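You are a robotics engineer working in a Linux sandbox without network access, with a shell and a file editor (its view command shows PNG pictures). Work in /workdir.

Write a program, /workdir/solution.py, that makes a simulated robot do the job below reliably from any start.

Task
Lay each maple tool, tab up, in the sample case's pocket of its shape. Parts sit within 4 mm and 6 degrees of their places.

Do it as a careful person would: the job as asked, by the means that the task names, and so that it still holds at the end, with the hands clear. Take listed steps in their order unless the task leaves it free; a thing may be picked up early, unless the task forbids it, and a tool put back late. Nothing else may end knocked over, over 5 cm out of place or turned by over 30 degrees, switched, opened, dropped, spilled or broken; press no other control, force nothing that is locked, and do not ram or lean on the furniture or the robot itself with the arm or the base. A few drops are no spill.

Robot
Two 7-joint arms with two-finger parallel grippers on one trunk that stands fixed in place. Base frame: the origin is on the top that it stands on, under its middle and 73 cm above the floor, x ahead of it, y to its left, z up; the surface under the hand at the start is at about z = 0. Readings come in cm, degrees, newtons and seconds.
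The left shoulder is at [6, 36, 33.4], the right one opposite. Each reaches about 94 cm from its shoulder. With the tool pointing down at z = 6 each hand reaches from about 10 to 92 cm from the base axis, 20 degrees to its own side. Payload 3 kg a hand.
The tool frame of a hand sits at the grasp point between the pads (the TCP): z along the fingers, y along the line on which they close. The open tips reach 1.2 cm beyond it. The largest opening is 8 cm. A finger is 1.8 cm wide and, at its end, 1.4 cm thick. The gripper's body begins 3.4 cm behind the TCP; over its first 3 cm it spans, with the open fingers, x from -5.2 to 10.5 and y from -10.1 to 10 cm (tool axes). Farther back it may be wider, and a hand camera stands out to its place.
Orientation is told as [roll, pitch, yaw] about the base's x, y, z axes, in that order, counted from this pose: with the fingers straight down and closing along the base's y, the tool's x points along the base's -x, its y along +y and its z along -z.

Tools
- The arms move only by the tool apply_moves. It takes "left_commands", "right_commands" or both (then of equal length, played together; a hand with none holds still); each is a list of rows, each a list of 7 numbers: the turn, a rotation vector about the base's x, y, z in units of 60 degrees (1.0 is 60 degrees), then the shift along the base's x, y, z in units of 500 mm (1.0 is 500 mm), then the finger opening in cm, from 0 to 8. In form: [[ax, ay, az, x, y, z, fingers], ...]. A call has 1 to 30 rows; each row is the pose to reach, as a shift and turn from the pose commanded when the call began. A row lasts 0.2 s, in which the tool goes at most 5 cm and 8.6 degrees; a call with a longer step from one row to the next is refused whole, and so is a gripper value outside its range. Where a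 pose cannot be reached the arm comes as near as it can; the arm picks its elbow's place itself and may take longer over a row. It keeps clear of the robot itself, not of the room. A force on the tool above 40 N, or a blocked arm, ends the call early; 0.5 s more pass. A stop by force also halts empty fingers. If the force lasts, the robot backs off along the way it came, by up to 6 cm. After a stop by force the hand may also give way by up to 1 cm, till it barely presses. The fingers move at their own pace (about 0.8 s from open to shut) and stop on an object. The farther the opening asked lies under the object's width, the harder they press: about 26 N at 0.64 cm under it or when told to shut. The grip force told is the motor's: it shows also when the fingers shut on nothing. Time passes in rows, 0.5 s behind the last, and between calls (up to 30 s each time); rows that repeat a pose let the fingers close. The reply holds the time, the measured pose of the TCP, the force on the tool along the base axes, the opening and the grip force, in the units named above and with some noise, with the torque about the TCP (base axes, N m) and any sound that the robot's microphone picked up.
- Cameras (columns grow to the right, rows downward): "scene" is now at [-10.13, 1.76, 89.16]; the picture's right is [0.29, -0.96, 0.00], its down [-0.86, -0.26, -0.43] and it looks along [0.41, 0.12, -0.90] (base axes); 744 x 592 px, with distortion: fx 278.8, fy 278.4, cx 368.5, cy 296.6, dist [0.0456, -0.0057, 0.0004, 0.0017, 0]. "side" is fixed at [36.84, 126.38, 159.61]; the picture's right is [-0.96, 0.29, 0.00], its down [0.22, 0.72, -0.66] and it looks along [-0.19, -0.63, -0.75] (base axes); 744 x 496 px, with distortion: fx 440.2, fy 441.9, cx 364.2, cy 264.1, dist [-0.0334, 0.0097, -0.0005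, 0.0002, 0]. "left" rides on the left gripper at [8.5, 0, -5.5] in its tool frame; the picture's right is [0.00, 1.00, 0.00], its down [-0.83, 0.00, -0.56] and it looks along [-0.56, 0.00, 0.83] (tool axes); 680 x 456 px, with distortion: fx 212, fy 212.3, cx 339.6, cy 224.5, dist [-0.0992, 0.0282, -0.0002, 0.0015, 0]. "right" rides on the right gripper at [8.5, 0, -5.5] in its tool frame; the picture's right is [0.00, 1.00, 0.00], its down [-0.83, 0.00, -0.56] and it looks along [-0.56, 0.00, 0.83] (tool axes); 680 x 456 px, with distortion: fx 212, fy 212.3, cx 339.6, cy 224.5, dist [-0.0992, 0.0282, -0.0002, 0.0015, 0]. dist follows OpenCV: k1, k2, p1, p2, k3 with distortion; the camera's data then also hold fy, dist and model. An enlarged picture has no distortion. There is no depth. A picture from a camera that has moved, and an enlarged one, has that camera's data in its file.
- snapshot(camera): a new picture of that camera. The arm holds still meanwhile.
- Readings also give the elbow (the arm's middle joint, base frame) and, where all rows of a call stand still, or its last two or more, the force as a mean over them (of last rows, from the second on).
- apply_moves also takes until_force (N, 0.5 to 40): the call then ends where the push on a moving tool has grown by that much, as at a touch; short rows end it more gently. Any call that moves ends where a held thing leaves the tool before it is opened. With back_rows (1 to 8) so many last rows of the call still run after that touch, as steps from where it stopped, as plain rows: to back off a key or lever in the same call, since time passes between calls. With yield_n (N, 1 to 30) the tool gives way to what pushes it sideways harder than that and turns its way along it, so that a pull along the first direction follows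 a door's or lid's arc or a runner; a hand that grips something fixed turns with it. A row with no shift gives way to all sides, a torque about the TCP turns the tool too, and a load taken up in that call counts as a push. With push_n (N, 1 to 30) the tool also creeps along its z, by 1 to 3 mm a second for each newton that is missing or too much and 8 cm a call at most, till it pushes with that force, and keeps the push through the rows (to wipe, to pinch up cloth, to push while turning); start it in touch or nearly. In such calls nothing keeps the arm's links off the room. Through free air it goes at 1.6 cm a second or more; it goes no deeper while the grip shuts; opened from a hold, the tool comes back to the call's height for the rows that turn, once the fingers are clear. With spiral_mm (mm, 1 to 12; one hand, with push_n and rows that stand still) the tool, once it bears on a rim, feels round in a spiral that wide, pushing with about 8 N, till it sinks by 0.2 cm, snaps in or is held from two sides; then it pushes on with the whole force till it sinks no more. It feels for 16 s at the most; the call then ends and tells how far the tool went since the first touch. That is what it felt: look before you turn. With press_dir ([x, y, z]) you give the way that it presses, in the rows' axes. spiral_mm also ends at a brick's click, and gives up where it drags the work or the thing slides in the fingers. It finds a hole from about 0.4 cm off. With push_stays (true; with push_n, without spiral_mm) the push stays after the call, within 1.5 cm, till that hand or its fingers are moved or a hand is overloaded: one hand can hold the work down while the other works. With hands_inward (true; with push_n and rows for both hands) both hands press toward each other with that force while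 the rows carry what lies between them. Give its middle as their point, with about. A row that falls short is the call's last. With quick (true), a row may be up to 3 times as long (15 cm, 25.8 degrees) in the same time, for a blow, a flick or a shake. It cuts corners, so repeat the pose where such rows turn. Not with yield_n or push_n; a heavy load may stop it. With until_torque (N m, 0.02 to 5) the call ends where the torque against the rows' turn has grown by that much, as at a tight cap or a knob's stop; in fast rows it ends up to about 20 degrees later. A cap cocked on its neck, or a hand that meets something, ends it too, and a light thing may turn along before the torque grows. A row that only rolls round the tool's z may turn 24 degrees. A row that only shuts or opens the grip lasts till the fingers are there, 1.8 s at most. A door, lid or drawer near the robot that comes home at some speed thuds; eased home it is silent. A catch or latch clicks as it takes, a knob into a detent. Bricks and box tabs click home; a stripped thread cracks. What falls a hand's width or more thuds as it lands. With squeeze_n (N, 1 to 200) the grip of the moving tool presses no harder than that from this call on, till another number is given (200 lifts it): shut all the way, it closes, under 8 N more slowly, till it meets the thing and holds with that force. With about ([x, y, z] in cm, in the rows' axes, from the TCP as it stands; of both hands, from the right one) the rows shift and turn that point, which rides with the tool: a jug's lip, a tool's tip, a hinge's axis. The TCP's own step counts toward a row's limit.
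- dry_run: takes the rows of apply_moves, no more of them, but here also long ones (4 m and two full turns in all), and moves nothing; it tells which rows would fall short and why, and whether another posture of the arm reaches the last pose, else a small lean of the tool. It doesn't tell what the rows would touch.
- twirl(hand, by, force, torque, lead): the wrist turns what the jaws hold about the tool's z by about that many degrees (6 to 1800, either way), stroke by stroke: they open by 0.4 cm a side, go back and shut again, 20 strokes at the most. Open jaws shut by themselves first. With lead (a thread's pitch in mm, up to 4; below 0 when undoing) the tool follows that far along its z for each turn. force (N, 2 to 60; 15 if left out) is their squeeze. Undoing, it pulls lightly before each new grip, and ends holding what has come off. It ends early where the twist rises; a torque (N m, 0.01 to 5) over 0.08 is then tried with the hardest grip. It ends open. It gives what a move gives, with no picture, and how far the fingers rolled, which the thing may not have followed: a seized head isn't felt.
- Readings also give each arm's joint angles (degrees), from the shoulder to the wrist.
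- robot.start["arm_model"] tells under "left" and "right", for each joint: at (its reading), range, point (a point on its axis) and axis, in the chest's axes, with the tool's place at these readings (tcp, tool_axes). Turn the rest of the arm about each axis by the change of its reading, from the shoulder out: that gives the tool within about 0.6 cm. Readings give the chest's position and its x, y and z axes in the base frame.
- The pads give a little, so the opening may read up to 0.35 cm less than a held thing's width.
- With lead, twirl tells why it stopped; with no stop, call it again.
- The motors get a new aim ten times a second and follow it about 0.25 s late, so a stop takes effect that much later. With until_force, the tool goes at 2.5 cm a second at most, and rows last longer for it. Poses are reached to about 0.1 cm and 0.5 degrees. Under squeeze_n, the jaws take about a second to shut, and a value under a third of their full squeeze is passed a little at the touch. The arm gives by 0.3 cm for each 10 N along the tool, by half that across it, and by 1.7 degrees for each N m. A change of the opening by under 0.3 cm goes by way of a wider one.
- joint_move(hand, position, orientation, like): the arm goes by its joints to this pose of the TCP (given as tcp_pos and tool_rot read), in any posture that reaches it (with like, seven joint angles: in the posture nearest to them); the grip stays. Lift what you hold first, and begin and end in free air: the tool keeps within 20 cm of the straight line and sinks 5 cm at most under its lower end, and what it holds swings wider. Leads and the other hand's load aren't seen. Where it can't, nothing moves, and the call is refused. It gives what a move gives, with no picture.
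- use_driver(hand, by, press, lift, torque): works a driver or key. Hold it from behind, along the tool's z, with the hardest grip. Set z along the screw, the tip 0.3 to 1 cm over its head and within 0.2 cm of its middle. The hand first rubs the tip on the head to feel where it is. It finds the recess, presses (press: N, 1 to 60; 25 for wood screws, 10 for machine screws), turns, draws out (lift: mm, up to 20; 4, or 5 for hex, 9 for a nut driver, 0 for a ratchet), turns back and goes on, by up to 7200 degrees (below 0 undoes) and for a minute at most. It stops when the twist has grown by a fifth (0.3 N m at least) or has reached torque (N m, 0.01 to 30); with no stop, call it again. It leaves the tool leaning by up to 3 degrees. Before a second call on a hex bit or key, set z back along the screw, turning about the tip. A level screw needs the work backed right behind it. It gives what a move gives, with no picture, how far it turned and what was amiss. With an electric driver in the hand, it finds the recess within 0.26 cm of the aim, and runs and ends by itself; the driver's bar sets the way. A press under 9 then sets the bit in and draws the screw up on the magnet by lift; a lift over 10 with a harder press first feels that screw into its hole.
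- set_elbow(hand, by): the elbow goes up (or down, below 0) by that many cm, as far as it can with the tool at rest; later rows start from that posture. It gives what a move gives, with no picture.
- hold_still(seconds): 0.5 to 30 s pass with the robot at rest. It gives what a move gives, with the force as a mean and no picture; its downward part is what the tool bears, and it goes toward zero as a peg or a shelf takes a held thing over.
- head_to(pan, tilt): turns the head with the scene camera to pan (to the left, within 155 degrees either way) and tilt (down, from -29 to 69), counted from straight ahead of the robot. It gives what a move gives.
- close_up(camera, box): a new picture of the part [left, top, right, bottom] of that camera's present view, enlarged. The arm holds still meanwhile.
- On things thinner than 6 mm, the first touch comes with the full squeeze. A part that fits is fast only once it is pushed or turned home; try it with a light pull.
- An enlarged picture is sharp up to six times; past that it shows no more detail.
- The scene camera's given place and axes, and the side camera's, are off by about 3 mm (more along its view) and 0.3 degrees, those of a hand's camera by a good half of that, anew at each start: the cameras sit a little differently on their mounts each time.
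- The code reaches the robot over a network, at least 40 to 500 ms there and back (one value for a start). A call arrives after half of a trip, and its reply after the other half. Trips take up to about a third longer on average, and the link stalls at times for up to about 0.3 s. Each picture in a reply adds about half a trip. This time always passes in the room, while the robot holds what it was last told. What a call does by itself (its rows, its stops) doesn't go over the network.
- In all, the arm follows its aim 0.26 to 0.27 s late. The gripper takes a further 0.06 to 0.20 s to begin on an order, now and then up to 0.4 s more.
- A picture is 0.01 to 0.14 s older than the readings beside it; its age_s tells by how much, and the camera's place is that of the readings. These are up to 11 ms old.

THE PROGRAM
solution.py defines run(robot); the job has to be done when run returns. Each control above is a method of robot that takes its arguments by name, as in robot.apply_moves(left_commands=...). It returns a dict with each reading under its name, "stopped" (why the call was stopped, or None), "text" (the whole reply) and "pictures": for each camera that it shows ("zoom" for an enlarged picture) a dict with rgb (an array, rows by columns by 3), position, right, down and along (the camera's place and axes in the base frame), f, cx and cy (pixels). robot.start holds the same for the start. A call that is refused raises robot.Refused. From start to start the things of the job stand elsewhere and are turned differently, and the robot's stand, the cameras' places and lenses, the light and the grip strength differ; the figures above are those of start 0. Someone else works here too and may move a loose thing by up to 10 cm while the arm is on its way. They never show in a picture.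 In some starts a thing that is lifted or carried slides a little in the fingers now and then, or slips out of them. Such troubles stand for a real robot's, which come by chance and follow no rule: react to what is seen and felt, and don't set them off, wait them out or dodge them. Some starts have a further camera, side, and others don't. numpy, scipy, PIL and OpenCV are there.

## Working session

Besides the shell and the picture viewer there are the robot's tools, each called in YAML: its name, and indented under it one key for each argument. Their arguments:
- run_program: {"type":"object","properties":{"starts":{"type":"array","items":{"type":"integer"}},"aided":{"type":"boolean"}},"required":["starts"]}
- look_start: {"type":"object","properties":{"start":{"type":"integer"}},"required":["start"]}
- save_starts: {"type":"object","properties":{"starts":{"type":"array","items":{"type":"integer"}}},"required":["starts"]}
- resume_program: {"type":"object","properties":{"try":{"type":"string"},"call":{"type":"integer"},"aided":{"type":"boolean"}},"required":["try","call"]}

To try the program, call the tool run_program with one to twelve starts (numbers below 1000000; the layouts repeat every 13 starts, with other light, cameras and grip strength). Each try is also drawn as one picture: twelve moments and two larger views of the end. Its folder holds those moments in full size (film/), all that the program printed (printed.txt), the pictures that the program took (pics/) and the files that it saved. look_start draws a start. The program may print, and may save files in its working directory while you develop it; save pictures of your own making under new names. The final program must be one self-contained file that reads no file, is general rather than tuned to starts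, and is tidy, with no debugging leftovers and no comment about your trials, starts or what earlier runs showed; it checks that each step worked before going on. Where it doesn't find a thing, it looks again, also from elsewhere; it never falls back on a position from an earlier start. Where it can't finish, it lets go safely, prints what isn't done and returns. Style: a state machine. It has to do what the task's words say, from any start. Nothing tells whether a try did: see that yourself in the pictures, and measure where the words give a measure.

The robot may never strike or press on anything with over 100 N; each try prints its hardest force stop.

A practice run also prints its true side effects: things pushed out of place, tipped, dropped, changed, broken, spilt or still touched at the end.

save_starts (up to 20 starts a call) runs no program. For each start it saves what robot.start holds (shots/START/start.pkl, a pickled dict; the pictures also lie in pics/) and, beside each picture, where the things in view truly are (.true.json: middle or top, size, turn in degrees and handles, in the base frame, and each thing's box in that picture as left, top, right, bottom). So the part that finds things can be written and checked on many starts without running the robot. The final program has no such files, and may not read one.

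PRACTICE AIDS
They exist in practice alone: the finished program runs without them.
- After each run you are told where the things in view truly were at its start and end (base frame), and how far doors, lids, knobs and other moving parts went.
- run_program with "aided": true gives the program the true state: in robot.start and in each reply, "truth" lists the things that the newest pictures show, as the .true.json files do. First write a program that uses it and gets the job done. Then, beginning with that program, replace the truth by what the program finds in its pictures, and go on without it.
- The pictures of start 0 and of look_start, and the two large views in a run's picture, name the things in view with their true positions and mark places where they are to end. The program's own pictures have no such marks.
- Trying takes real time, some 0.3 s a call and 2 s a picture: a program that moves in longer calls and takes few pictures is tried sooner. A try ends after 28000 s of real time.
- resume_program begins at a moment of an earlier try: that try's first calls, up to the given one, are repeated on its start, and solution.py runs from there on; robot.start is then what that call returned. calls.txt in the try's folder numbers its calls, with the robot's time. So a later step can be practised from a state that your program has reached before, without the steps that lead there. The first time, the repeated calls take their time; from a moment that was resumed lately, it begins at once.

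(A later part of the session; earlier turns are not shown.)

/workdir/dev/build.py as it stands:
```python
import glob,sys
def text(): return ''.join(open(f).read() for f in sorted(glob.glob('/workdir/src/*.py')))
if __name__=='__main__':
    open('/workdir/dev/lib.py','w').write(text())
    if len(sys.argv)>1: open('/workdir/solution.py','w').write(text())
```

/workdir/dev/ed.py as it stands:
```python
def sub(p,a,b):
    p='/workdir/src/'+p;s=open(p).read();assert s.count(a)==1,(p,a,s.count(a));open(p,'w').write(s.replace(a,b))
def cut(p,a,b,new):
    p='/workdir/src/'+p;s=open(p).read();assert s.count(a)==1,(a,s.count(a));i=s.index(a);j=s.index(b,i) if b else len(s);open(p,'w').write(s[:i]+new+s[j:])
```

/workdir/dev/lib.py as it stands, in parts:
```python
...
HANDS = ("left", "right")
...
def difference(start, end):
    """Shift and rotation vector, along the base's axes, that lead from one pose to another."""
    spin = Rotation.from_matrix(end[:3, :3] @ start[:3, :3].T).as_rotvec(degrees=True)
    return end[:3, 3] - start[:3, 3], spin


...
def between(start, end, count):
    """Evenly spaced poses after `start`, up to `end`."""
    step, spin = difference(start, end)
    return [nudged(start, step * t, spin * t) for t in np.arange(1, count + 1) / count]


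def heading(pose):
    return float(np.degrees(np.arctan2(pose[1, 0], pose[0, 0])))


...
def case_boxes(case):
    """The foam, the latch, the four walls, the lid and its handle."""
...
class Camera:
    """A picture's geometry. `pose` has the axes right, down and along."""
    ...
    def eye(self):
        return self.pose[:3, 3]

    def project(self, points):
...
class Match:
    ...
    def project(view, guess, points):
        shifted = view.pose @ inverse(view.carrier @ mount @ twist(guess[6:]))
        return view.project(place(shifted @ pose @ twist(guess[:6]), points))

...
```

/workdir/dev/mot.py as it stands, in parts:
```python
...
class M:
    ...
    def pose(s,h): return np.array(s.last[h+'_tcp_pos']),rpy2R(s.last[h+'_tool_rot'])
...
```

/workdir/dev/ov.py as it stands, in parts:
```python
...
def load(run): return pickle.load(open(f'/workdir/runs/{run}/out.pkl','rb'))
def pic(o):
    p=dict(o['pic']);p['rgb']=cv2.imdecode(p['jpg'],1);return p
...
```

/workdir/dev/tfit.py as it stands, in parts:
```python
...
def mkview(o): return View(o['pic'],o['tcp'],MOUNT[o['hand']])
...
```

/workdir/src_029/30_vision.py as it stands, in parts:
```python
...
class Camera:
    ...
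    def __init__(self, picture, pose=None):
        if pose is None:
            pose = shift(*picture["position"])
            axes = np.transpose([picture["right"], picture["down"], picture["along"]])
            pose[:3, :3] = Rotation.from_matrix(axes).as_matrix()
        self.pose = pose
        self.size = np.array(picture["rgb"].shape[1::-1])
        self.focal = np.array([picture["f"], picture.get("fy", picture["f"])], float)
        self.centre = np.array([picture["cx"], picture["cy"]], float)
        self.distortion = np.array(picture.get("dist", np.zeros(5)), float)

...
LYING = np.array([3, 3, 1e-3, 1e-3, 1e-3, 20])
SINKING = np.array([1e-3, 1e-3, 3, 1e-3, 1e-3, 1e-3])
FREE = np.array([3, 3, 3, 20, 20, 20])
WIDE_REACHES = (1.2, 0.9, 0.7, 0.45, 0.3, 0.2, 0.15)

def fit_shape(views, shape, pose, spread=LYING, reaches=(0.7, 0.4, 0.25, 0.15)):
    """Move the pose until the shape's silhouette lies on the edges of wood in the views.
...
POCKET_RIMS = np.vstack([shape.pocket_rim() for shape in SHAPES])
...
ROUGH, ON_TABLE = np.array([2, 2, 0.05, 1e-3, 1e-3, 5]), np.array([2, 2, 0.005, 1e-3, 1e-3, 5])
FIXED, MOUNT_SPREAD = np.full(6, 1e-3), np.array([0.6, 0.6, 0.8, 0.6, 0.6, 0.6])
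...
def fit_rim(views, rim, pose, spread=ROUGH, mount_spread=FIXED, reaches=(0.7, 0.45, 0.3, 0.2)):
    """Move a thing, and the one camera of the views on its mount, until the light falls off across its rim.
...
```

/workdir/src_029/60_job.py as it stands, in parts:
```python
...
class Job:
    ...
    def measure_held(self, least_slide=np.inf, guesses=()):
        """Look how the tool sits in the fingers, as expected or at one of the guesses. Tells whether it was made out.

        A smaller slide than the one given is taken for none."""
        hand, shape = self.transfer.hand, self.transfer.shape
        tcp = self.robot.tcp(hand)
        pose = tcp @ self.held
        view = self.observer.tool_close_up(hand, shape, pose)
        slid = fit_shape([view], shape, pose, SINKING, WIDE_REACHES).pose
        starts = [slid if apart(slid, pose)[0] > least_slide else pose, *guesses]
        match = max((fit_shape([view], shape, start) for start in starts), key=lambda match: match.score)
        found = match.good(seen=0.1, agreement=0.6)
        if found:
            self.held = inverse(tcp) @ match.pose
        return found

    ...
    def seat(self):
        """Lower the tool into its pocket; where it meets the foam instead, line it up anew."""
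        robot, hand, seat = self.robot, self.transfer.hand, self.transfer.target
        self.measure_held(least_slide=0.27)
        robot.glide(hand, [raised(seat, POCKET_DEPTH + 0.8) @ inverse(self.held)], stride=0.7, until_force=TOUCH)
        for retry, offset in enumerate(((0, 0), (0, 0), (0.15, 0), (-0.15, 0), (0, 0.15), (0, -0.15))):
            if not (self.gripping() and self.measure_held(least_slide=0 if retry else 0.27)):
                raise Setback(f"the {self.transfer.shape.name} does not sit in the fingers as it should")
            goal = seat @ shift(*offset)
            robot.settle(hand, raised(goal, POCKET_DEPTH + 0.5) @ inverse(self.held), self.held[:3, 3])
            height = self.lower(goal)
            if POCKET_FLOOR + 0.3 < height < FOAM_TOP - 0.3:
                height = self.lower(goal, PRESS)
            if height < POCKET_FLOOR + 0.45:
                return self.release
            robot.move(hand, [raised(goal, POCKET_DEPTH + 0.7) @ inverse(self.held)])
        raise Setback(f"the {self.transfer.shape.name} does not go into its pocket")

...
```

```bash
cd /workdir/dev; export OMP_NUM_THREADS=1; cat > hb4.py <<'E'
from ov import *
for run in ('031_start43','031_start48','027_start44'):
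  O=load(run);n={}
  for a,b in zip(O,O[1:]):
    if a['hand']==b['hand'] and np.allclose(a['carrier'],b['carrier'],atol=.02) and 'dist' in a['pic'] and 'dist' not in b['pic'] and n.get(a['hand'],0)<3:
        n[a['hand']]=n.get(a['hand'],0)+1
        A,Z=Camera(pic(a)),Camera(pic(b));px=np.mgrid[:Z.size[0],:Z.size[1]].T.reshape(-1,2)
        rays=np.c_[(px-Z.centre)/Z.focal,np.ones(len(px))]@Z.pose[:3,:3].T
        m=A.project(A.eye+rays*30).reshape(Z.size[1],Z.size[0],2).astype(np.float32)
        ga=cv2.remap(pic(a)['rgb'].mean(2).astype(np.float32),m[...,0],m[...,1],cv2.INTER_CUBIC);gz=pic(b)['rgb'].mean(2).astype(np.float32)
        k=Z.focal[0]/A.focal[0];gz=cv2.GaussianBlur(gz,(0,0),k*.7)
        W=np.eye(2,3,dtype=np.float32)
        try: cc,W=cv2.findTransformECC(gz,ga,W,cv2.MOTION_TRANSLATION,(3,60,1e-5),None,5)
        except cv2.error: continue
        print(run,a['hand'],'zoom',round(k,1),'shift in plain px',(W[:,2]/k).round(2),round(cc,3),Z.size,Z.centre,Z.focal)
E
python hb4.py
```

```text
031_start43 scene zoom 5.8 shift in plain px [-0.3  -0.39] 0.982 [744 590] [366.4 254.8] [1609.5 1609.5]
031_start43 scene zoom 5.8 shift in plain px [-0.3  -0.38] 0.982 [744 590] [375.3 246.7] [1594.8 1594.8]
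031_start43 scene zoom 5.8 shift in plain px [-0.3  -0.39] 0.983 [744 590] [363.8 252.5] [1594.8 1594.8]
031_start43 left zoom 3.8 shift in plain px [-0.52 -0.36] 0.955 [680 455] [605.9 389.1] [811.8 811.8]
031_start43 right zoom 2.9 shift in plain px [-0.24  0.05] 0.988 [680 455] [252.8 130.2] [610.6 610.6]
031_start48 scene zoom 4.5 shift in plain px [-0.29 -0.3 ] 0.982 [744 590] [374.5 239.7] [1600.2 1600.2]
031_start48 scene zoom 4.5 shift in plain px [-0.3 -0.3] 0.982 [744 590] [374.5 244.3] [1600.2 1600.2]
031_start48 scene zoom 4.5 shift in plain px [-0.28 -0.31] 0.983 [744 590] [376.7 237.1] [1611.7 1611.7]
031_start48 left zoom 5.6 shift in plain px [-0.6  -0.65] 0.991 [680 455] [-182.9   -1.1] [1195.3 1195.3]
031_start48 right zoom 3.0 shift in plain px [-0.58 -0.36] 0.992 [680 455] [951.  268.5] [643.4 643.4]
031_start48 left zoom 2.5 shift in plain px [-0.45 -0.48] 0.994 [680 455] [267.8 188.3] [529.1 529.1]
031_start48 right zoom 2.2 shift in plain px [-0.23 -0.35] 0.994 [680 455] [375.6 260.4] [468.6 468.6]
027_start44 scene zoom 4.2 shift in plain px [-0.29 -0.33] 0.986 [744 590] [285.1 145.2] [1537.9 1537.9]
027_start44 scene zoom 4.3 shift in plain px [-0.31 -0.32] 0.987 [744 590] [279.5 164.3] [1558.8 1558.8]
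027_start44 scene zoom 4.3 shift in plain px [-0.31 -0.32] 0.986 [744 590] [283.8 147.3] [1559.7 1559.7]
027_start44 right zoom 3.4 shift in plain px [-0.52 -0.56] 0.987 [680 455] [798.2 673.3] [719.6 719.6]
027_start44 left zoom 5.6 shift in plain px [-0.71 -0.37] 0.948 [680 455] [ 253.1 -301.4] [1186.5 1186.5]
```

```bash
cd /workdir/dev; export OMP_NUM_THREADS=1; python - <<'E'
from ed import *
sub('30_vision.py','self.centre = np.array([picture["cx"], picture["cy"]], float)','self.centre = np.array([picture["cx"], picture["cy"]]) - 0.5  # counted from the first pixel\'s middle')
E
python build.py; cat > hb5.py <<'E'
from hb import *
def calib(run):
    O=load(run);c=[o for o in O if o['tag']=='calibrate' and o['hand']!='scene'][-8:];case=c[0]['case']
    views={h:[mkview(o,case_boxes(case)) for o in c if o['hand']==h] for h in HANDS}
    fits=[fit_rim(views[h],POCKET_RIMS,case,ON_TABLE,MOUNT_SPREAD,WIDE_REACHES) for h in HANDS]
    case=between(fits[0][0],fits[1][0],2)[0]
    M={h:fit_rim(views[h],POCKET_RIMS,case,FIXED,MOUNT_SPREAD,WIDE_REACHES)[1] for h in HANDS}
    print(run,case[:3,3],round(heading(case),2),O[len(O)//2]['case'][:3,3],round(heading(O[len(O)//2]['case']),2),[(difference(views[h][0].mount,M[h])[0]).round(2).tolist() for h in HANDS],flush=True)
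    return M
M={r:calib(r) for r in sorted({b['run'] for b in B})}
for b in B: b['o']['mount']=M[b['run']][b['o']['hand']]
pickle.dump(B,open('hb_cal.pkl','wb'))
run({'grip':dict(spread=G),'floor+reach':dict(spread=G,floor=.1,reaches=(.7,.4,.25,.25)),'floor.1':dict(spread=G,floor=.1),'shrink+floor':dict(spread=G,shrink=.05,floor=.1,reaches=(.7,.4,.25,.25))})
E
python hb5.py
```

```text
026_start27 [ 32.49 -10.01   0.1 ] -89.91 [ 32.49 -10.01   0.  ] -89.91 [[0.29, 0.01, -0.24], [0.09, -0.2, -0.28]]
026_start31 [27.51 -4.99 -0.02] -89.95 [27.51 -4.99  0.  ] -89.97 [[0.25, -0.11, -0.1], [-0.25, -0.09, 0.15]]
026_start35 [32.51  0.01  0.02] -89.97 [32.51  0.01  0.  ] -89.96 [[0.14, 0.1, 0.02], [-0.28, 0.02, 0.45]]
026_start36 [32.51 20.02  0.02] -89.94 [32.5  20.02  0.  ] -89.92 [[0.34, -0.2, -0.21], [0.15, 0.07, -0.13]]
026_start37 [32.51 -0.   -0.08] -89.96 [32.51  0.    0.  ] -89.99 [[-0.11, 0.11, 0.34], [0.16, 0.15, -0.0]]
026_start38 [ 32.49 -10.03  -0.1 ] -90.03 [ 32.5  -10.01  -0.  ] -90.02 [[0.25, 0.11, 0.24], [0.2, 0.1, -0.14]]
027_start40 [ 32.49 -10.     0.  ] -89.92 [32.49 -9.99  0.  ] -89.92 [[0.06, 0.03, -0.06], [-0.16, 0.04, 0.13]]
027_start44 [27.52 -5.01  0.  ] -89.98 [27.52 -5.    0.  ] -90.0 [[-0.05, 0.06, -0.01], [-0.02, 0.05, 0.12]]
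027_start49 [32.51 20.02 -0.  ] -90.03 [32.51 20.02 -0.  ] -90.01 [[-0.08, -0.04, 0.29], [0.19, 0.17, 0.03]]
031_start43 [32.51 -0.    0.  ] -89.95 [32.51 -0.    0.  ] -89.94 [[0.02, 0.05, 0.18], [0.15, 0.22, 0.22]]
031_start45 [ 32.51 -20.     0.  ] -90.02 [ 32.51 -20.01   0.  ] -90.03 [[0.05, 0.16, -0.05], [-0.05, -0.02, 0.0]]
031_start46 [32.5  20.01 -0.  ] -89.96 [32.5  20.01 -0.  ] -89.95 [[0.17, -0.06, -0.22], [0.02, -0.04, -0.04]]
031_start47 [32.5  -0.01 -0.  ] -90.02 [32.5  -0.01  0.  ] -90.0 [[-0.12, 0.1, -0.01], [-0.04, 0.09, 0.28]]
031_start48 [32.52 -0.    0.  ] -90.16 [32.52 -0.    0.  ] -90.15 [[0.0, -0.02, 0.15], [0.05, -0.24, 0.1]]
grip                   mean [-0.009, 0.015, 0.006, -0.0] sd [0.076, 0.051, 0.282, 0.0] p50/90/98 [0.068, 0.131, 0.208] maxyaw 0.8
floor+reach            mean [-0.01, 0.016, 0.008, -0.0] sd [0.067, 0.05, 0.283, 0.0] p50/90/98 [0.066, 0.133, 0.196] maxyaw 0.8
floor.1                mean [-0.011, 0.016, 0.008, -0.0] sd [0.073, 0.051, 0.282, 0.0] p50/90/98 [0.066, 0.132, 0.195] maxyaw 0.8
shrink+floor           mean [-0.025, 0.016, -0.001, -0.015] sd [0.076, 0.049, 0.285, 0.025] p50/90/98 [0.065, 0.144, 0.226] maxyaw 0.8
```

```bash
cd /workdir/dev; export OMP_NUM_THREADS=1; python - <<'E'
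from ed import *
sub('30_vision.py','''FREE = np.array([3, 3, 3, 20, 20, 20])
WIDE_REACHES = (1.2, 0.9, 0.7, 0.45, 0.3, 0.2, 0.15)''','''GRIPPED = np.array([3, 3, 1e-3, 1e-3, 1e-3, 3])
FREE = np.array([3, 3, 3, 20, 20, 20])
WIDE_REACHES, SOFT_REACHES = (1.2, 0.9, 0.7, 0.45, 0.3, 0.2, 0.15), (0.7, 0.4, 0.3, 0.3)''')
sub('60_job.py','''        match = max((fit_shape([view], shape, start) for start in starts), key=lambda match: match.score)
''','''        matches = [fit_shape([view], shape, start, LYING if guesses else GRIPPED, SOFT_REACHES) for start in starts]
        match = max(matches, key=lambda match: match.score)
''')
sub('60_job.py','((0, 0), (0, 0), (0.15, 0), (-0.15, 0), (0, 0.15), (0, -0.15))','((0, 0), (0, 0), (0.22, 0), (-0.22, 0), (0, 0.2), (0, -0.2))')
E
python build.py; cat ../src/58_observer.py ../src/45_look.py; sed -n 260,389p ../src/30_vision.py
```

```text
# ---------------------------------------------------------------- looking for things

def block(middle, half):
    """The corners of a block."""
    return middle + np.array(list(itertools.product((-1, 1), repeat=3))) * half


def parallax(a, b, point):
    """The angle between the lines of sight from two cameras to a point."""
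    return np.degrees(np.arccos(np.clip(unit(a[:3, 3] - point) @ unit(b[:3, 3] - point), -1, 1)))


class Observer:
    """Looks with the cameras and keeps the scene up to date."""

    def __init__(self, robot, scene):
        self.robot, self.scene = robot, scene

    def case_close_up(self, lens, case, boxes=()):
        return self.robot.close_up("scene", lens, place(case, block(FOAM_TOP * UP, (20, 15, 0))), boxes)

    def tool_close_up(self, hand, shape, pose):
        points = place(pose, shape.corners)
        frame = block((points.min(0) + points.max(0)) / 2, np.ptp(points, axis=0) / 2 + 0.4)
        return self.robot.close_up(hand, self.robot.lens(hand), frame, self.scene.boxes(without=shape))

    def spot_close_up(self, camera, lens, point):
        return self.robot.close_up(camera, lens, block(point + 1.5 * UP, (9, 9, 1.5)), self.scene.boxes(margin=0.2))

    def locate_case(self, view):
        """Look for the case in a view from the head. Tells whether it was found."""
        guess = spot_case(view, self.scene.seated)
        case, _, agreement = fit_rim([self.case_close_up(view, guess)], POCKET_RIMS, guess)
        if agreement > CASE_AGREEMENT:
            self.scene.put_case(case)
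        return agreement > CASE_AGREEMENT

    def locate_leaflet(self, view):
        guess = spot_leaflet(view, self.scene.case)
        frame = place(guess @ LEAFLET_BOARD, block(15 * UP, (25, 0, 19)))
        close = self.robot.close_up("scene", view, frame, case_boxes(self.scene.case))
        pose, _, agreement = fit_rim([close], LEAFLET_RIM, guess, ROUGH * [3, 3, 0.1, 1, 1, 3],
                                     reaches=(2.5, 1.5, 0.8, 0.4))
        if agreement > 0.3:
            self.scene.leaflet = pose

    def confirm_seated(self, views, shape):
        """Note the tool as seated if the views show it down in its pocket. Tells whether they do."""
        seat = self.scene.seats(shape)[0]
        match = fit_shape([view.among(self.scene.boxes(without=shape)) for view in views], shape.sunk(), seat)
        distance, angle = apart(match.pose, seat)
        seated = match.good(seen=0.25) and distance < 0.28 and angle < 4
        if seated:
            self.scene.note(shape, seat, seated=True)
        return seated

    def patch_near(self, view, point, reach):
        return next((patch for patch in self.scene.patches(view)
                     if np.linalg.norm((patch - point)[:, :2], axis=1).min() < reach), None)

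    def identify_flat(self, views, patch):
        """Note the tool that a patch of wood in the last view belongs to, if it lies flat on the table or in its
        pocket. Tells whether it does."""
        scene, middle = self.scene, patch.mean(0)
        if scene.over_case(middle):
            return any(self.confirm_seated(views, shape) for shape in scene.missing
                       if np.linalg.norm(scene.seats(shape)[0][:3, 3] - middle) < 8)
        matches = [fit_shape(views, shape, pose) for shape, pose in flat_poses(views[-1], patch, SHAPES, 6)]
        best = max(matches, key=lambda match: match.score, default=None)
        if best is None or not best.good(seen=0.55):
            return False
        scene.note(best.shape, best.pose)
        return True

    def identify_stray(self, views, point):
        """Note the missing tool that the views show near a point, however it lies. Tells whether there is one."""
        scene, carving = self.scene, Carving(point)
        for view in views:
            carving.add(view, scene.stray_wood(view))
        matches = [fit_shape(views, shape, pose, FREE, WIDE_REACHES)
                   for shape in scene.missing for pose in carving.poses(shape, 8, self.robot.rng)]
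        best = max(matches, key=lambda match: match.score, default=None)
        if best is None or not best.good(seen=0.3, agreement=0.72):
            return False
        pose = best.pose
        for level in (0, FOAM_TOP):
            if slant(pose) < 4 and abs(pose[2, 3] - level) < 0.3:
                pose = shift(*pose[:2, 3], level) @ turn(z=heading(pose))
        seats = [seat for seat in scene.seats(best.shape) if np.less(apart(pose, seat), (0.35, 4)).all()]
        scene.note(best.shape, seats[0] if seats else pose, seated=bool(seats))
        return True

    def look(self, camera):
        """Find the tools in this camera's sight that are not accounted for."""
        scene, tried = self.scene, []
        view = self.robot.snapshot(camera, [])
        while len(tried) < 3 * len(SHAPES):
            points = [patch.mean(0) for patch in scene.patches(view) if view.resolves(patch).any()]
            points = [point for point in points if all(np.linalg.norm(point - old) > 1.5 for old in tried)]
            if not points:
                break
            tried.append(points[0])
            close = self.spot_close_up(camera, view, points[0])
            patch = self.patch_near(close, points[0], 3)
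            if patch is not None and not self.identify_flat([close], patch) and scene.missing:
                scene.puzzles = [old for old in scene.puzzles if np.linalg.norm(old - points[0]) > 5] + points[:1]
        spots = scene.spots()
        scene.curiosity[view.among(scene.boxes(margin=0.7)).sees(spots) & view.resolves(spots)] = 0

    def viewpoint(self, hands, points, weights, distances, slants, earlier=()):
        """The hand and posture that show most of the weighted points, unlike the earlier views; or None."""
        robot, boxes, options = self.robot, self.scene.boxes(), []
        targets = points[robot.rng.choice(len(points), 100, p=weights / weights.sum())]
        for hand in hands:
            for joints, effort in zip(*viewpoints(robot, Space(hand, boxes), targets, distances, slants)):
                camera = robot.lens(hand, ARMS[hand].tcp(joints)).pose
                novelty = min([2, *(np.hypot(parallax(camera, view.pose, points.mean(0)) / 25,
                                             apart(camera, view.pose)[1] / 150) for view in earlier)]) ** 2
                worth = weights[in_sight_from(robot, hand, joints, points, boxes)].sum() * novelty
                options.append((worth / (8 + effort), hand, joints))
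        worth, hand, joints = max(options, key=lambda option: option[0], default=(0, None, None))
        return (hand, joints) if worth > 0 else None


# ---------------------------------------------------------------- choosing where to look from

def viewpoints(robot, space, targets, distances, slants, count=150):
    """Free postures, drawn at random, in which the hand's camera looks at one of the target points."""
    hand, rng = space.arm.hand, robot.rng
    spheres = hand_spheres(robot.jaws[hand])
    cameras = np.array([shift(*targets[rng.integers(len(targets))]) @ turn(z=rng.uniform(0, 360))
                        @ turn(y=rng.uniform(*slants)) @ shift(z=rng.uniform(*distances))
                        @ turn(x=180) @ turn(z=rng.uniform(0, 360)) @ turn(x=-20) for _ in range(count)])
    poses = cameras @ inverse(robot.mounts[hand])
    poses = poses[(space.hand_clearance(poses, spheres) > 2.5) & (poses[:, 2, 3] > 7)]
    joints, owners = space.arm.postures(poses)
    effort = np.linalg.norm((joints - robot.joints(hand)) * ROUTE_WEIGHTS, axis=1) / 60 + strain(joints)
    order = np.argsort(effort)
    order = order[space.clearance(joints[order], spheres) > 2] if len(order) else order
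    order = order[np.sort(np.unique(owners[order], return_index=True)[1])]
    return joints[order], effort[order]


def in_sight_from(robot, hand, joints, points, boxes):
    """Which points the hand's camera would see in this posture."""
    lens = robot.lens(hand, ARMS[hand].tcp(joints))
    spheres = ARMS[hand].cover(joints, hand_spheres(robot.jaws[hand], camera=False))
    seen = lens.frames(points, border=30) & lens.resolves(points)
    seen[seen] = ~hidden(lens.eye, points[seen], boxes, spheres)
    return seen


def level_grid(middle, half, step):
    """A level square of points whose columns run along x and whose rows run along y."""
    rows, columns = np.mgrid[-half:half + 1, -half:half + 1]
    return middle + np.dstack([columns, rows, 0 * rows]) * step


def spot_case(view, filled):
    """The pose at which the case's pattern matches the picture best; `filled` are the shapes that lie in it."""
    def detail(image):
        return cv2.GaussianBlur(image, (0, 0), 0.8) - cv2.GaussianBlur(image, (0, 0), 4)

    step, half = 0.4, 56
    grid = level_grid(np.array([35, 0, FOAM_TOP + 0.3]), 170, step)
    picture = detail(view.sample(view.light, grid))
    corners = np.array([(1, 1), (-1, 1), (-1, -1), (1, -1)])
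    areas = [(corners * CASE_HALF, 1.5), (corners * (CASE_HALF - CASE_RIM), 0)] + [
        (shape.outline + shape.seats[0][:2, 3], 0.6 if shape in filled else -0.6) for shape in SHAPES]
    found = []
    for yaw in range(0, 360, 3):
        pattern = np.zeros((2 * half + 1,) * 2, np.float32)
        for outline, shade in areas:
            pixels = outline @ turn(z=yaw)[:2, :2].T / step + half
            cv2.fillPoly(pattern, [np.round(pixels * 16).astype(np.int32)], shade, cv2.LINE_8, 4)
        _, score, _, (column, row) = cv2.minMaxLoc(cv2.matchTemplate(picture, detail(pattern), cv2.TM_CCOEFF_NORMED))
        found.append((score, yaw, *grid[row + half, column + half, :2]))
    _, yaw, x, y = max(found)
    return shift(x, y) @ turn(z=yaw)


def spot_leaflet(view, case):
    """The pose on the table at which the leaflet's board stands out best from its surroundings."""
    points, directions = np.hsplit(LEAFLET_RIM[::8], 2)
    outward = np.cross(LEAFLET_BOARD[:3, :3] @ [0, -1, 0], directions)
    spots = place(case, np.mgrid[-66:66:1.5, -10:36:1.5, 0:1].reshape(3, -1).T)
    found = []
    for yaw in heading(case) + np.arange(-40, 41, 5):
        inside, outside = (view.sample(view.light, spots[:, None] + place(turn(z=yaw), points + side * outward))
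                           for side in (-0.7, 1.5))
        scores = np.clip(inside - outside, -0.6, 0.6).mean(1)
        found.append((scores.max(), yaw, *spots[scores.argmax(), :2]))
    _, yaw, x, y = max(found)
    return shift(x, y) @ turn(z=yaw)


def wood_patches(view, wood, ground):
    """The patches of a mask of wood, the largest first, as the points of the ground that they cover."""
    rows, columns = np.nonzero(wood)
    if not len(rows):
        return []
    points = ground(view, np.c_[columns, rows])
    kept = np.isfinite(points[:, 2])
    kept[kept] = view.sees(points[kept] + 0.2 * UP)
    mask = np.zeros(wood.shape, np.uint8)
    mask[rows[kept], columns[kept]] = 1
    labels = cv2.connectedComponents(mask)[1][rows, columns]
    areas = np.bincount(labels[kept], view.scale(points[kept]) ** -2, 1)
    return [points[labels == label] for label in np.argsort(-areas) if areas[label] > 1.2]


def flat_poses(view, patch, shapes, count):
    """The shapes and flat poses whose silhouettes cover a patch of wood best."""
    step, half = 0.25, 44
    middle = np.r_[(patch[:, :2].min(0) + patch[:, :2].max(0)) / 2, np.median(patch[:, 2])]
    grid = level_grid(middle, half + 28, step)
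    seen = view.sees(grid.reshape(-1, 3) + 0.2 * UP).reshape(grid.shape[:2])
    near = cKDTree(patch[:, :2]).query(grid[..., :2])[0] < 0.8
    evidence = np.float32(np.minimum(2 * view.sample(view.wood, grid) - 1, near) * seen)

    def to_pixels(points):
        rays = points + middle - view.eye
        flat = view.eye + rays * (middle[2] - view.eye[2]) / np.minimum(rays[:, 2:], -0.1)
        return np.clip((flat - middle)[:, :2] / step + half, -999, 999)

    found = []
    for shape in shapes:
        poses, scores = [], []
        for pose in YAWS:
            mask = draw_shape(shape, lambda points: to_pixels(place(pose, points)), (2 * half + 1,) * 2)
            _, score, _, (column, row) = cv2.minMaxLoc(cv2.matchTemplate(evidence, np.float32(mask), cv2.TM_CCORR))
            poses.append(shift(*grid[row + half, column + half]) @ pose)
            scores.append(score)
        peaks = (scores >= np.roll(scores, 1)) & (scores > np.roll(scores, -1))
        found += [(scores[index], shape, poses[index]) for index in np.flatnonzero(peaks)]
    return [entry[1:] for entry in sorted(found, key=lambda entry: -entry[0])[:count]]


class Carving:
    """A block of space over a point, carved by views: how likely each of its cells is to lie in a stray tool."""

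    STEP, HALF_WIDTH, HEIGHT = 0.4, 13.0, 13.0

    def __init__(self, point):
        self.corner = np.r_[point[:2] - self.HALF_WIDTH, 0]
        counts = (np.array([2 * self.HALF_WIDTH, 2 * self.HALF_WIDTH, self.HEIGHT]) / self.STEP).astype(int)
        self.cells = self.corner + self.STEP * np.indices(counts).reshape(3, -1).T
        self.votes = np.zeros(counts)

    def add(self, view, stray_wood):
        """A cell in sight gains by stray wood, keeps by known wood and loses by anything else."""
        seen = view.sees(self.cells)
        votes = np.where(stray_wood, 1, 1.7 * view.wood - 1.5)
        self.votes.reshape(-1)[seen] += view.sample(votes, self.cells[seen])

    def poses(self, shape, count, rng):
        """Different poses, turned in any way, at which the shape gathers most votes."""
        votes = gaussian_filter(self.votes, 0.6)
        filling = np.vstack([np.c_[rng.choice(shape.plan, 80), rng.uniform(0.1, BODY_HEIGHT - 0.1, 80)],
                             shape.tab + shape.tab_size * rng.uniform(-0.5, 0.5, (30, 3))])

        def gathered(poses):
            return map_coordinates(votes, ((place(poses, filling) - self.corner) / self.STEP).T, order=0).mean(0)

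        seeds = rng.choice(self.cells[np.argsort(-votes, axis=None)[:300]], 12000)
        poses = np.tile(np.eye(4), (len(seeds), 1, 1))
        poses[:, :3, :3] = Rotation.from_quat(rng.normal(size=(len(seeds), 4))).as_matrix()
        poses = shift(*seeds.T) @ poses @ shift(*-rng.choice(filling, len(seeds)).T)
        poses = poses[np.argsort(-gathered(poses))[:300]]
        for vigour in np.geomspace(1, 0.15, 30):
            changes = rng.normal(size=(6, len(poses) * 8)) * (rng.random((6, len(poses) * 8)) < 0.5) * vigour
            changes[:, ::8] = 0
            changes *= np.array([2, 1, 1, 50, 15, 15])[:, None]
            trials = np.repeat(poses, 8, 0) @ shift(*changes[:3]) @ turn(*changes[3:])
            scores = gathered(trials).reshape(-1, 8)
            poses = trials[8 * np.arange(len(poses)) + scores.argmax(1)]
        found = []
        for pose in poses[np.argsort(-scores.max(1))]:
            if len(found) < count and all(np.hypot(*np.divide(apart(pose, old), (1.5, 25))) > 1 for old in found):
                found.append(pose)
```

```bash
cd /workdir; ls; ls runs | tail -8; wc -l src/*.py; awk 'length>120' src/*.py | wc -l; head -c 600 solution.py
```

```text
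dev
pics
runs
shots
solution.py
src
src_014
src_023
src_025
src_029
start0
v
030_start41
030_start42
030_start43
031_start43
031_start45
031_start46
031_start47
031_start48
   135 src/00_head.py
   192 src/10_shapes.py
   316 src/20_arm.py
   390 src/30_vision.py
   171 src/40_robot.py
    28 src/45_look.py
   477 src/50_plan.py
    84 src/55_scene.py
   124 src/58_observer.py
   394 src/60_job.py
  2311 total
0
import sys; sys.path.insert(0,'/workdir/dev')
import devrun
def run(link): devrun.go(link)
```

```bash
cd /workdir; export OMP_NUM_THREADS=1 OPENBLAS_NUM_THREADS=1; python dev/build.py; cat dev/build.py; cat solution.py; cat dev/devrun.py | head -80
```

```text
import glob,sys
def text(): return ''.join(open(f).read() for f in sorted(glob.glob('/workdir/src/*.py')))
if __name__=='__main__':
    open('/workdir/dev/lib.py','w').write(text())
    if len(sys.argv)>1: open('/workdir/solution.py','w').write(text())
import sys; sys.path.insert(0,'/workdir/dev')
import devrun
def run(link): devrun.go(link)
"""dev wrapper round the real job: logs truth beside the estimates and keeps the views"""
import pickle,time,traceback,lib
from lib import *
from spy import Spy
np.set_printoptions(precision=2,suppress=True,linewidth=170)
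def tpose(t): return shift(*t['centre'][:2],t['foot_top_z'][0] if t.get('tilt',0)<2 else t['centre'][2]-1.75)@turn(z=t['yaw'])
def err(a,b): d,r=difference(b,a);return np.r_[d,r]
def go(link,keep=True,setup=None):
    link=Spy(link);J=Job(link);R=J.robot;T=link.T;out=[]
    orig=R.view
    def view(camera,picture,boxes):
        v=orig(camera,picture,boxes);v.idx=len(out);v.call=link.n
        pic={k:x for k,x in picture.items() if k!='rgb'};pic['jpg']=cv2.imencode('.jpg',picture['rgb'],[cv2.IMWRITE_JPEG_QUALITY,97,cv2.IMWRITE_JPEG_SAMPLING_FACTOR,cv2.IMWRITE_JPEG_SAMPLING_FACTOR_444])[1] if keep else None
        out.append(dict(tag=J.tag,call=link.n,hand=camera,pic=pic,carrier=v.carrier,mount=v.mount,spheres=v.spheres,truth=dict(T),
            held=J.held,shape=J.transfer and J.transfer.shape.name,case=J.scene.case,leaflet=J.scene.leaflet,tools={s.name:p for s,p in J.scene.tools.items()},fits=[]))
        return v
    R.view=view
    fs=lib.fit_shape
    def fit(views,shape,pose,spread=LYING,*a,**k):
        m=fs(views,shape,pose,spread,*a,**k);t=T.get('maple '+shape.name)
        out[views[-1].idx]['fits'].append((shape.name,pose,m.pose,m.agreement,m.seen))
        if J.tag not in('survey','search','look','examine') or m.good(.45):
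            link.note('fit',shape.name,'view',views[-1].idx,'SINK' if spread is SINKING else 'FREE' if spread is FREE else '',f'ag {m.agreement:.2f} seen {m.seen:.2f} moved',err(m.pose,pose),*(('err',err(m.pose,tpose(t)),'tilt',t.get('tilt')) if t else ()))
        return m
    lib.fit_shape=fit
    fr=lib.fit_rim
    def rim(views,r,pose,*a,**k):
        p,m,g=fr(views,r,pose,*a,**k);link.note('rim',len(r),p[:3,3],round(heading(p),2),'mount',err(m,views[0].mount),round(g,2));return p,m,g
    lib.fit_rim=rim
    mv=R.move
    def move(hand,poses,*a,**k):
        q=ARMS[hand].follow(R.joints(hand),poses)[0][0,-1] if len(poses)>5 else None
        mv(hand,poses,*a,**k)
        if q is not None: link.note('drift',(R.joints(hand)-q).round(1),'elbow',np.linalg.norm(np.diff(ARMS[hand].frames([q,R.joints(hand)])[:,4,:3,3],axis=0)).round(1))
    R.move=move
    def wrap(obj,name):
        f=getattr(obj,name)
        def g(*a,**k):
            old=J.tag;J.tag=name;t0=time.process_time();tr=J.transfer
            if name!='look': link.note('STATE',name,tr.shape.name if tr else '')
            try: r=f(*a,**k)
            except Setback as e: link.note('SETBACK',name,e);raise
            except Exception as e: link.note('SETBACK Error',name,traceback.format_exc());raise
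            finally:
                if name=='look': J.tag=old
            if J.transfer is not tr and J.transfer:
                tr=J.transfer;link.note('PLAN',tr.shape.name,tr.hand,'w',round(tr.grasp.width,1),'gcost',round(tr.grasp.cost,1),'slant',round(180-slant(tr.grasp.pose)),'to',tr.target[:3,3],'tilt',round(slant(J.scene.tools.get(tr.shape,np.eye(4)))),'>',round(slant(tr.target)),'skew',round(apart(tr.grasp.pose,tr.grasp.entry)[1]),tr.posture.round(),'level' if tr.path is not None else 'JOINTS','cpu',round(time.process_time()-t0,1))
            if name=='look': link.note('missing',[s.name for s in J.scene.missing],'puzzles',[p.round(1) for p in J.scene.puzzles])
            return r
        g.__name__=name;setattr(obj,name,g)
    note=J.scene.note
    def noted(shape,pose,seated=False):
        t=T.get('maple '+shape.name);note(shape,pose,seated)
        if t and (J.tag in('examine','look','release') and not seated or t.get('tilt',0)>2):
            link.note('NOTE',shape.name,'seated' if seated else '',pose[:3,3],'tilt',round(slant(pose)),'true tilt',t.get('tilt'),'dist',np.linalg.norm(place(pose,[0,0,1.75])-t['centre']).round(2))
    J.scene.note=noted
    J.tag=''
    for n in STATES:
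        if hasattr(J,n): wrap(J,n)
    wrap(J.observer,'look')
    if setup: setup(J,link)
    try: J.run()
    except Exception: traceback.print_exc(file=link.f);link.f.flush();print(traceback.format_exc())
    link.note('cpu',time.process_time())
    pickle.dump(out,open('out.pkl','wb'))
STATES='clear_view find_case calibrate survey search choose approach grasp carry seat set_down release recover inspect retire report examine take_back let_go right drag'.split()
```

run_program:
  starts: [50,51,53,57]
  aided: true

```text
start 50: the program ran to its end; ended at 715 s after 425 calls; force stops 0; side effects: none; picture: runs/032_start50/film.png
truly, at the start (base frame, cm): maple open spanner middle [8.6, -16.1, 1.8], turned 107.0 degrees; maple mallet middle [26.7, 34.6, 1.8], turned 172.0 degrees; maple stubby driver middle [32.3, -32.8, 1.8], turned 101.0 degrees; maple tape measure middle [29.8, 52.2, 1.8], turned -48.0 degrees; maple pliers middle [43.8, -22.7, 1.8], turned 177.0 degrees; maple ring spanner middle [8.6, 18.2, 1.8], turned -25.0 degrees; maple plumb bob middle [42.8, 23.1, 1.8], turned 138.0 degrees; maple dusting brush middle [43.6, -31.9, 1.8], turned 166.0 degrees; maple magnifier middle [39.1, -50.9, 1.8], turned -3.0 degrees; maple clamp middle [50.0, 40.0, 1.8], turned 36.0 degrees; maple try square middle [65.4, 25.7, 1.8], turned 82.0 degrees; maple angle key middle [21.5, -53.3, 1.8], turned 8.0 degrees; maple pocket level middle [30.9, 24.8, 1.8], turned -174.0 degrees; sample case lid middle [51.9, 0.0, 18.5], turned to 102.0 degrees (shut 0.0, open 102.0); sample case middle [32.5, 0.0, 3.2], turned -90.0 degrees
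truly, at the end (base frame, cm): maple open spanner middle [41.8, 8.3, 6.4], turned -90.0 degrees; maple mallet middle [40.8, -9.1, 6.4], turned -90.0 degrees; maple stubby driver middle [37.7, 9.9, 6.4], turned -90.0 degrees; maple tape measure middle [35.4, -0.1, 6.4], turned -90.0 degrees; maple pliers middle [34.5, -10.0, 6.4], turned -90.0 degrees; maple ring spanner middle [33.5, 9.9, 6.4], turned -90.0 degrees; maple plumb bob middle [31.0, 0.4, 6.4], turned -90.0 degrees; maple dusting brush middle [30.2, -10.6, 6.4], turned -90.0 degrees; maple magnifier middle [28.6, 11.0, 6.4], turned -90.0 degrees; maple clamp middle [26.5, -0.6, 6.4], turned -90.0 degrees; maple try square middle [25.6, -10.8, 6.4], turned -90.0 degrees; maple angle key middle [23.9, 10.6, 6.4], turned -90.0 degrees; maple pocket level middle [23.6, -8.9, 6.4], turned -90.0 degrees
truly, parts that move: sample case lid turns from 0 (shut) to 102 (open) degrees: 102 at the start, 102 to 102 on the way, 102 at the end; sample case latch turns from 0 (shut) to 125 (open) degrees: 125 at the start, 125 to 125 on the way, 125 at the end
The stubby driver is in its pocket.
The mallet is in its pocket.
The open spanner is in its pocket.
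The ring spanner is in its pocket.
The pliers is in its pocket.
The tape measure is in its pocket.
The magnifier is in its pocket.
The plumb bob is in its pocket.
The clamp is in its pocket.
The dusting brush is in its pocket.
The pocket level is in its pocket.
The angle key is in its pocket.
The try square is in its pocket.
All tools are in their pockets.

start 51: the program ran to its end; ended at 733 s after 441 calls; force stops 0; side effects: none; picture: runs/032_start51/film.png
truly, at the start (base frame, cm): maple open spanner middle [22.0, -56.0, 1.8], turned -153.0 degrees; maple mallet middle [20.6, 25.6, 1.8], turned 40.0 degrees; maple stubby driver middle [37.2, -36.6, 1.8], turned 99.0 degrees; maple tape measure middle [10.8, 6.6, 1.8], turned -13.0 degrees; maple pliers middle [26.6, -38.5, 1.8], turned -160.0 degrees; maple ring spanner middle [39.1, 26.7, 1.8], turned 66.0 degrees; maple plumb bob middle [62.4, 24.8, 1.8], turned -82.0 degrees; maple dusting brush middle [42.3, -37.6, 1.8], turned -87.0 degrees; maple magnifier middle [38.3, -57.0, 1.8], turned -84.0 degrees; maple clamp middle [33.0, 42.3, 1.8], turned 82.0 degrees; maple try square middle [54.3, 12.4, 1.8], turned 53.0 degrees; maple angle key middle [5.5, -23.1, 1.8], turned -54.0 degrees; maple pocket level middle [43.3, 15.4, 1.8], turned 155.0 degrees; sample case lid middle [51.9, -10.0, 18.5], turned to 102.0 degrees (shut 0.0, open 102.0); leaflet middle [61.1, -48.1, 13.3], turned -83.0 degrees; sample case middle [32.5, -10.0, 3.2], turned -90.0 degrees
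truly, at the end (base frame, cm): maple open spanner middle [41.7, -1.8, 6.4], turned -90.0 degrees; maple mallet middle [40.7, -19.1, 6.4], turned -90.0 degrees; maple stubby driver middle [37.6, -0.2, 6.4], turned -90.0 degrees; maple tape measure middle [35.6, -10.1, 6.4], turned -90.0 degrees; maple pliers middle [34.6, -20.0, 6.4], turned -90.0 degrees; maple ring spanner middle [33.7, -0.1, 6.4], turned -91.0 degrees; maple plumb bob middle [30.9, -9.7, 6.4], turned -90.0 degrees; maple dusting brush middle [30.3, -20.6, 6.4], turned -90.0 degrees; maple magnifier middle [28.8, 1.0, 6.4], turned -90.0 degrees; maple clamp middle [26.5, -10.4, 6.4], turned -90.0 degrees; maple try square middle [25.4, -20.7, 6.4], turned -90.0 degrees; maple angle key middle [23.9, 0.6, 6.4], turned -90.0 degrees; maple pocket level middle [23.5, -18.9, 6.4], turned -90.0 degrees
truly, parts that move: sample case lid turns from 0 (shut) to 102 (open) degrees: 102 at the start, 102 to 102 on the way, 102 at the end; sample case latch turns from 0 (shut) to 125 (open) degrees: 125 at the start, 125 to 125 on the way, 125 at the end
The stubby driver is in its pocket.
The mallet is in its pocket.
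The open spanner is in its pocket.
The ring spanner is in its pocket.
The pliers is in its pocket.
The tape measure is in its pocket.
The magnifier is in its pocket.
The plumb bob is in its pocket.
The clamp is in its pocket.
The dusting brush is in its pocket.
The pocket level is in its pocket.
The angle key is in its pocket.
The try square is in its pocket.
All tools are in their pockets.

start 53: the program ran to its end; ended at 892 s after 537 calls; force stops 0; side effects: none; picture: runs/032_start53/film.png
truly, at the start (base frame, cm): maple open spanner middle [21.9, -36.6, 1.8], turned 150.0 degrees; maple mallet middle [4.6, 20.1, 1.8], turned -108.0 degrees; maple stubby driver middle [11.6, -50.9, 1.8], turned -120.0 degrees; maple tape measure middle [18.7, 29.6, 1.8], turned 45.0 degrees; maple pliers middle [35.6, -40.7, 1.8], turned -93.0 degrees; maple ring spanner middle [19.5, 16.9, 1.8], turned -31.0 degrees; maple plumb bob middle [35.0, 33.4, 1.8], turned 85.0 degrees; maple dusting brush middle [52.8, -25.3, 1.8], turned -55.0 degrees; maple magnifier middle [36.8, -59.6, 1.8], turned -59.0 degrees; maple clamp middle [14.2, -3.1, 1.8], turned 96.0 degrees; maple try square middle [41.9, 14.9, 1.8], turned -80.0 degrees; maple angle key middle [24.1, -51.1, 1.8], turned -123.0 degrees; maple pocket level middle [59.0, -4.4, 1.8], turned -92.0 degrees; sample case lid middle [51.9, -10.0, 18.5], turned to 102.0 degrees (shut 0.0, open 102.0); sample case middle [32.5, -10.0, 3.2], turned -90.0 degrees
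truly, at the end (base frame, cm): maple open spanner middle [41.7, -1.6, 6.4], turned -90.0 degrees; maple mallet middle [40.9, -19.2, 6.4], turned -90.0 degrees; maple stubby driver middle [37.6, -0.2, 6.4], turned -90.0 degrees; maple tape measure middle [35.5, -10.1, 6.4], turned -90.0 degrees; maple pliers middle [34.5, -19.9, 6.4], turned -90.0 degrees; maple ring spanner middle [33.6, -0.1, 6.4], turned -90.0 degrees; maple plumb bob middle [31.1, -9.6, 6.4], turned -90.0 degrees; maple dusting brush middle [30.4, -20.5, 6.4], turned -89.0 degrees; maple magnifier middle [28.7, 1.0, 6.4], turned -90.0 degrees; maple clamp middle [26.4, -10.5, 6.4], turned -90.0 degrees; maple try square middle [25.6, -20.7, 6.4], turned -90.0 degrees; maple angle key middle [23.9, 0.6, 6.4], turned -90.0 degrees; maple pocket level middle [23.6, -18.8, 6.4], turned -90.0 degrees
truly, parts that move: sample case lid turns from 0 (shut) to 102 (open) degrees: 102 at the start, 102 to 102 on the way, 102 at the end; sample case latch turns from 0 (shut) to 125 (open) degrees: 125 at the start, 125 to 125 on the way, 125 at the end
The stubby driver is in its pocket.
The mallet is in its pocket.
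The open spanner is in its pocket.
The ring spanner is in its pocket.
The pliers is in its pocket.
The tape measure is in its pocket.
The magnifier is in its pocket.
The plumb bob is in its pocket.
The clamp is in its pocket.
The dusting brush is in its pocket.
The pocket level is in its pocket.
The angle key is not where it was.
The angle key is in its pocket.
The try square is in its pocket.
All tools are in their pockets.

start 57: the program ran to its end; ended at 1478 s after 718 calls; force stops 0; side effects: none; picture: runs/032_start57/film.png
truly, at the start (base frame, cm): maple open spanner middle [24.5, -34.5, 1.8], turned 112.0 degrees; maple mallet middle [5.3, 22.1, 1.8], turned -143.0 degrees; maple stubby driver middle [33.2, -35.1, 1.8], turned -101.0 degrees; maple tape measure middle [26.3, 48.3, 1.8], turned -117.0 degrees; maple pliers middle [33.0, -52.6, 1.8], turned -32.0 degrees; maple ring spanner middle [52.6, 18.1, 1.8], turned 176.0 degrees; maple plumb bob middle [23.0, 34.1, 1.8], turned 173.0 degrees; maple dusting brush middle [1.9, -20.4, 1.8], turned 139.0 degrees; maple magnifier middle [8.9, -60.2, 1.8], turned 179.0 degrees; maple clamp middle [34.8, 38.2, 1.8], turned -87.0 degrees; maple try square middle [31.1, 23.3, 1.8], turned -89.0 degrees; maple pocket level middle [53.4, 26.8, 1.8], turned -110.0 degrees; sample case lid middle [46.9, -5.0, 18.5], turned to 102.0 degrees (shut 0.0, open 102.0); sample case middle [27.5, -5.0, 3.2], turned -90.0 degrees
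truly, at the end (base frame, cm): maple open spanner middle [36.7, 3.3, 6.4], turned -90.0 degrees; maple mallet middle [36.0, -14.0, 6.4], turned -91.0 degrees; maple stubby driver middle [32.5, 4.8, 6.4], turned -90.0 degrees; maple tape measure middle [30.4, -5.0, 6.4], turned -90.0 degrees; maple pliers middle [29.5, -15.0, 6.4], turned -90.0 degrees; maple ring spanner middle [28.6, 5.0, 6.4], turned -90.0 degrees; maple plumb bob middle [26.0, -4.6, 6.4], turned -90.0 degrees; maple dusting brush middle [25.4, -15.6, 6.4], turned -90.0 degrees; maple magnifier middle [23.6, 6.1, 6.4], turned -90.0 degrees; maple clamp middle [21.3, -5.5, 6.4], turned -90.0 degrees; maple try square middle [20.5, -15.7, 6.4], turned -90.0 degrees; maple angle key middle [18.8, 5.6, 6.4], turned -90.0 degrees; maple pocket level middle [18.7, -13.8, 6.4], turned -90.0 degrees
truly, parts that move: sample case lid turns from 0 (shut) to 102 (open) degrees: 102 at the start, 102 to 102 on the way, 102 at the end; sample case latch turns from 0 (shut) to 125 (open) degrees: 125 at the start, 125 to 125 on the way, 125 at the end
carry: the left hand was stopped: stopped in row 10 (left hand): the held thing left the tool; the commanded pose is now the measured one
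The stubby driver is in its pocket.
approach: the left hand fell short by 2.6 cm and 5 degrees
The mallet is in its pocket.
The open spanner is in its pocket.
The ring spanner is in its pocket.
The pliers is in its pocket.
The tape measure is in its pocket.
The magnifier is in its pocket.
The plumb bob is in its pocket.
The clamp is in its pocket.
grasp: right hand would fall short: row 1, 2, 3, 6, 7, 8, 9, 10, 11, 12, 13, 14, 15, 16, 17, 18, 19, 20, 21, 22 (row 1: the arm would meet the robot's body; short by 0.4 cm and 1.0 degrees; no clear posture reaches the last pose from here; it does with the tool turned by [-11.0, -6.0, -8.0] degrees about the base axes)
approach: the right hand fell short by 2.0 cm and 5 degrees
carry: the left hand was stopped: stopped in row 1 (left hand): the held thing left the tool; the commanded pose is now the measured one
The dusting brush is in its pocket.
carry: the left hand was stopped: stopped in row 18 (left hand): the held thing left the tool; the commanded pose is now the measured one
The pocket level is in its pocket.
The angle key is in its pocket.
The try square is in its pocket.
All tools are in their pockets.
```

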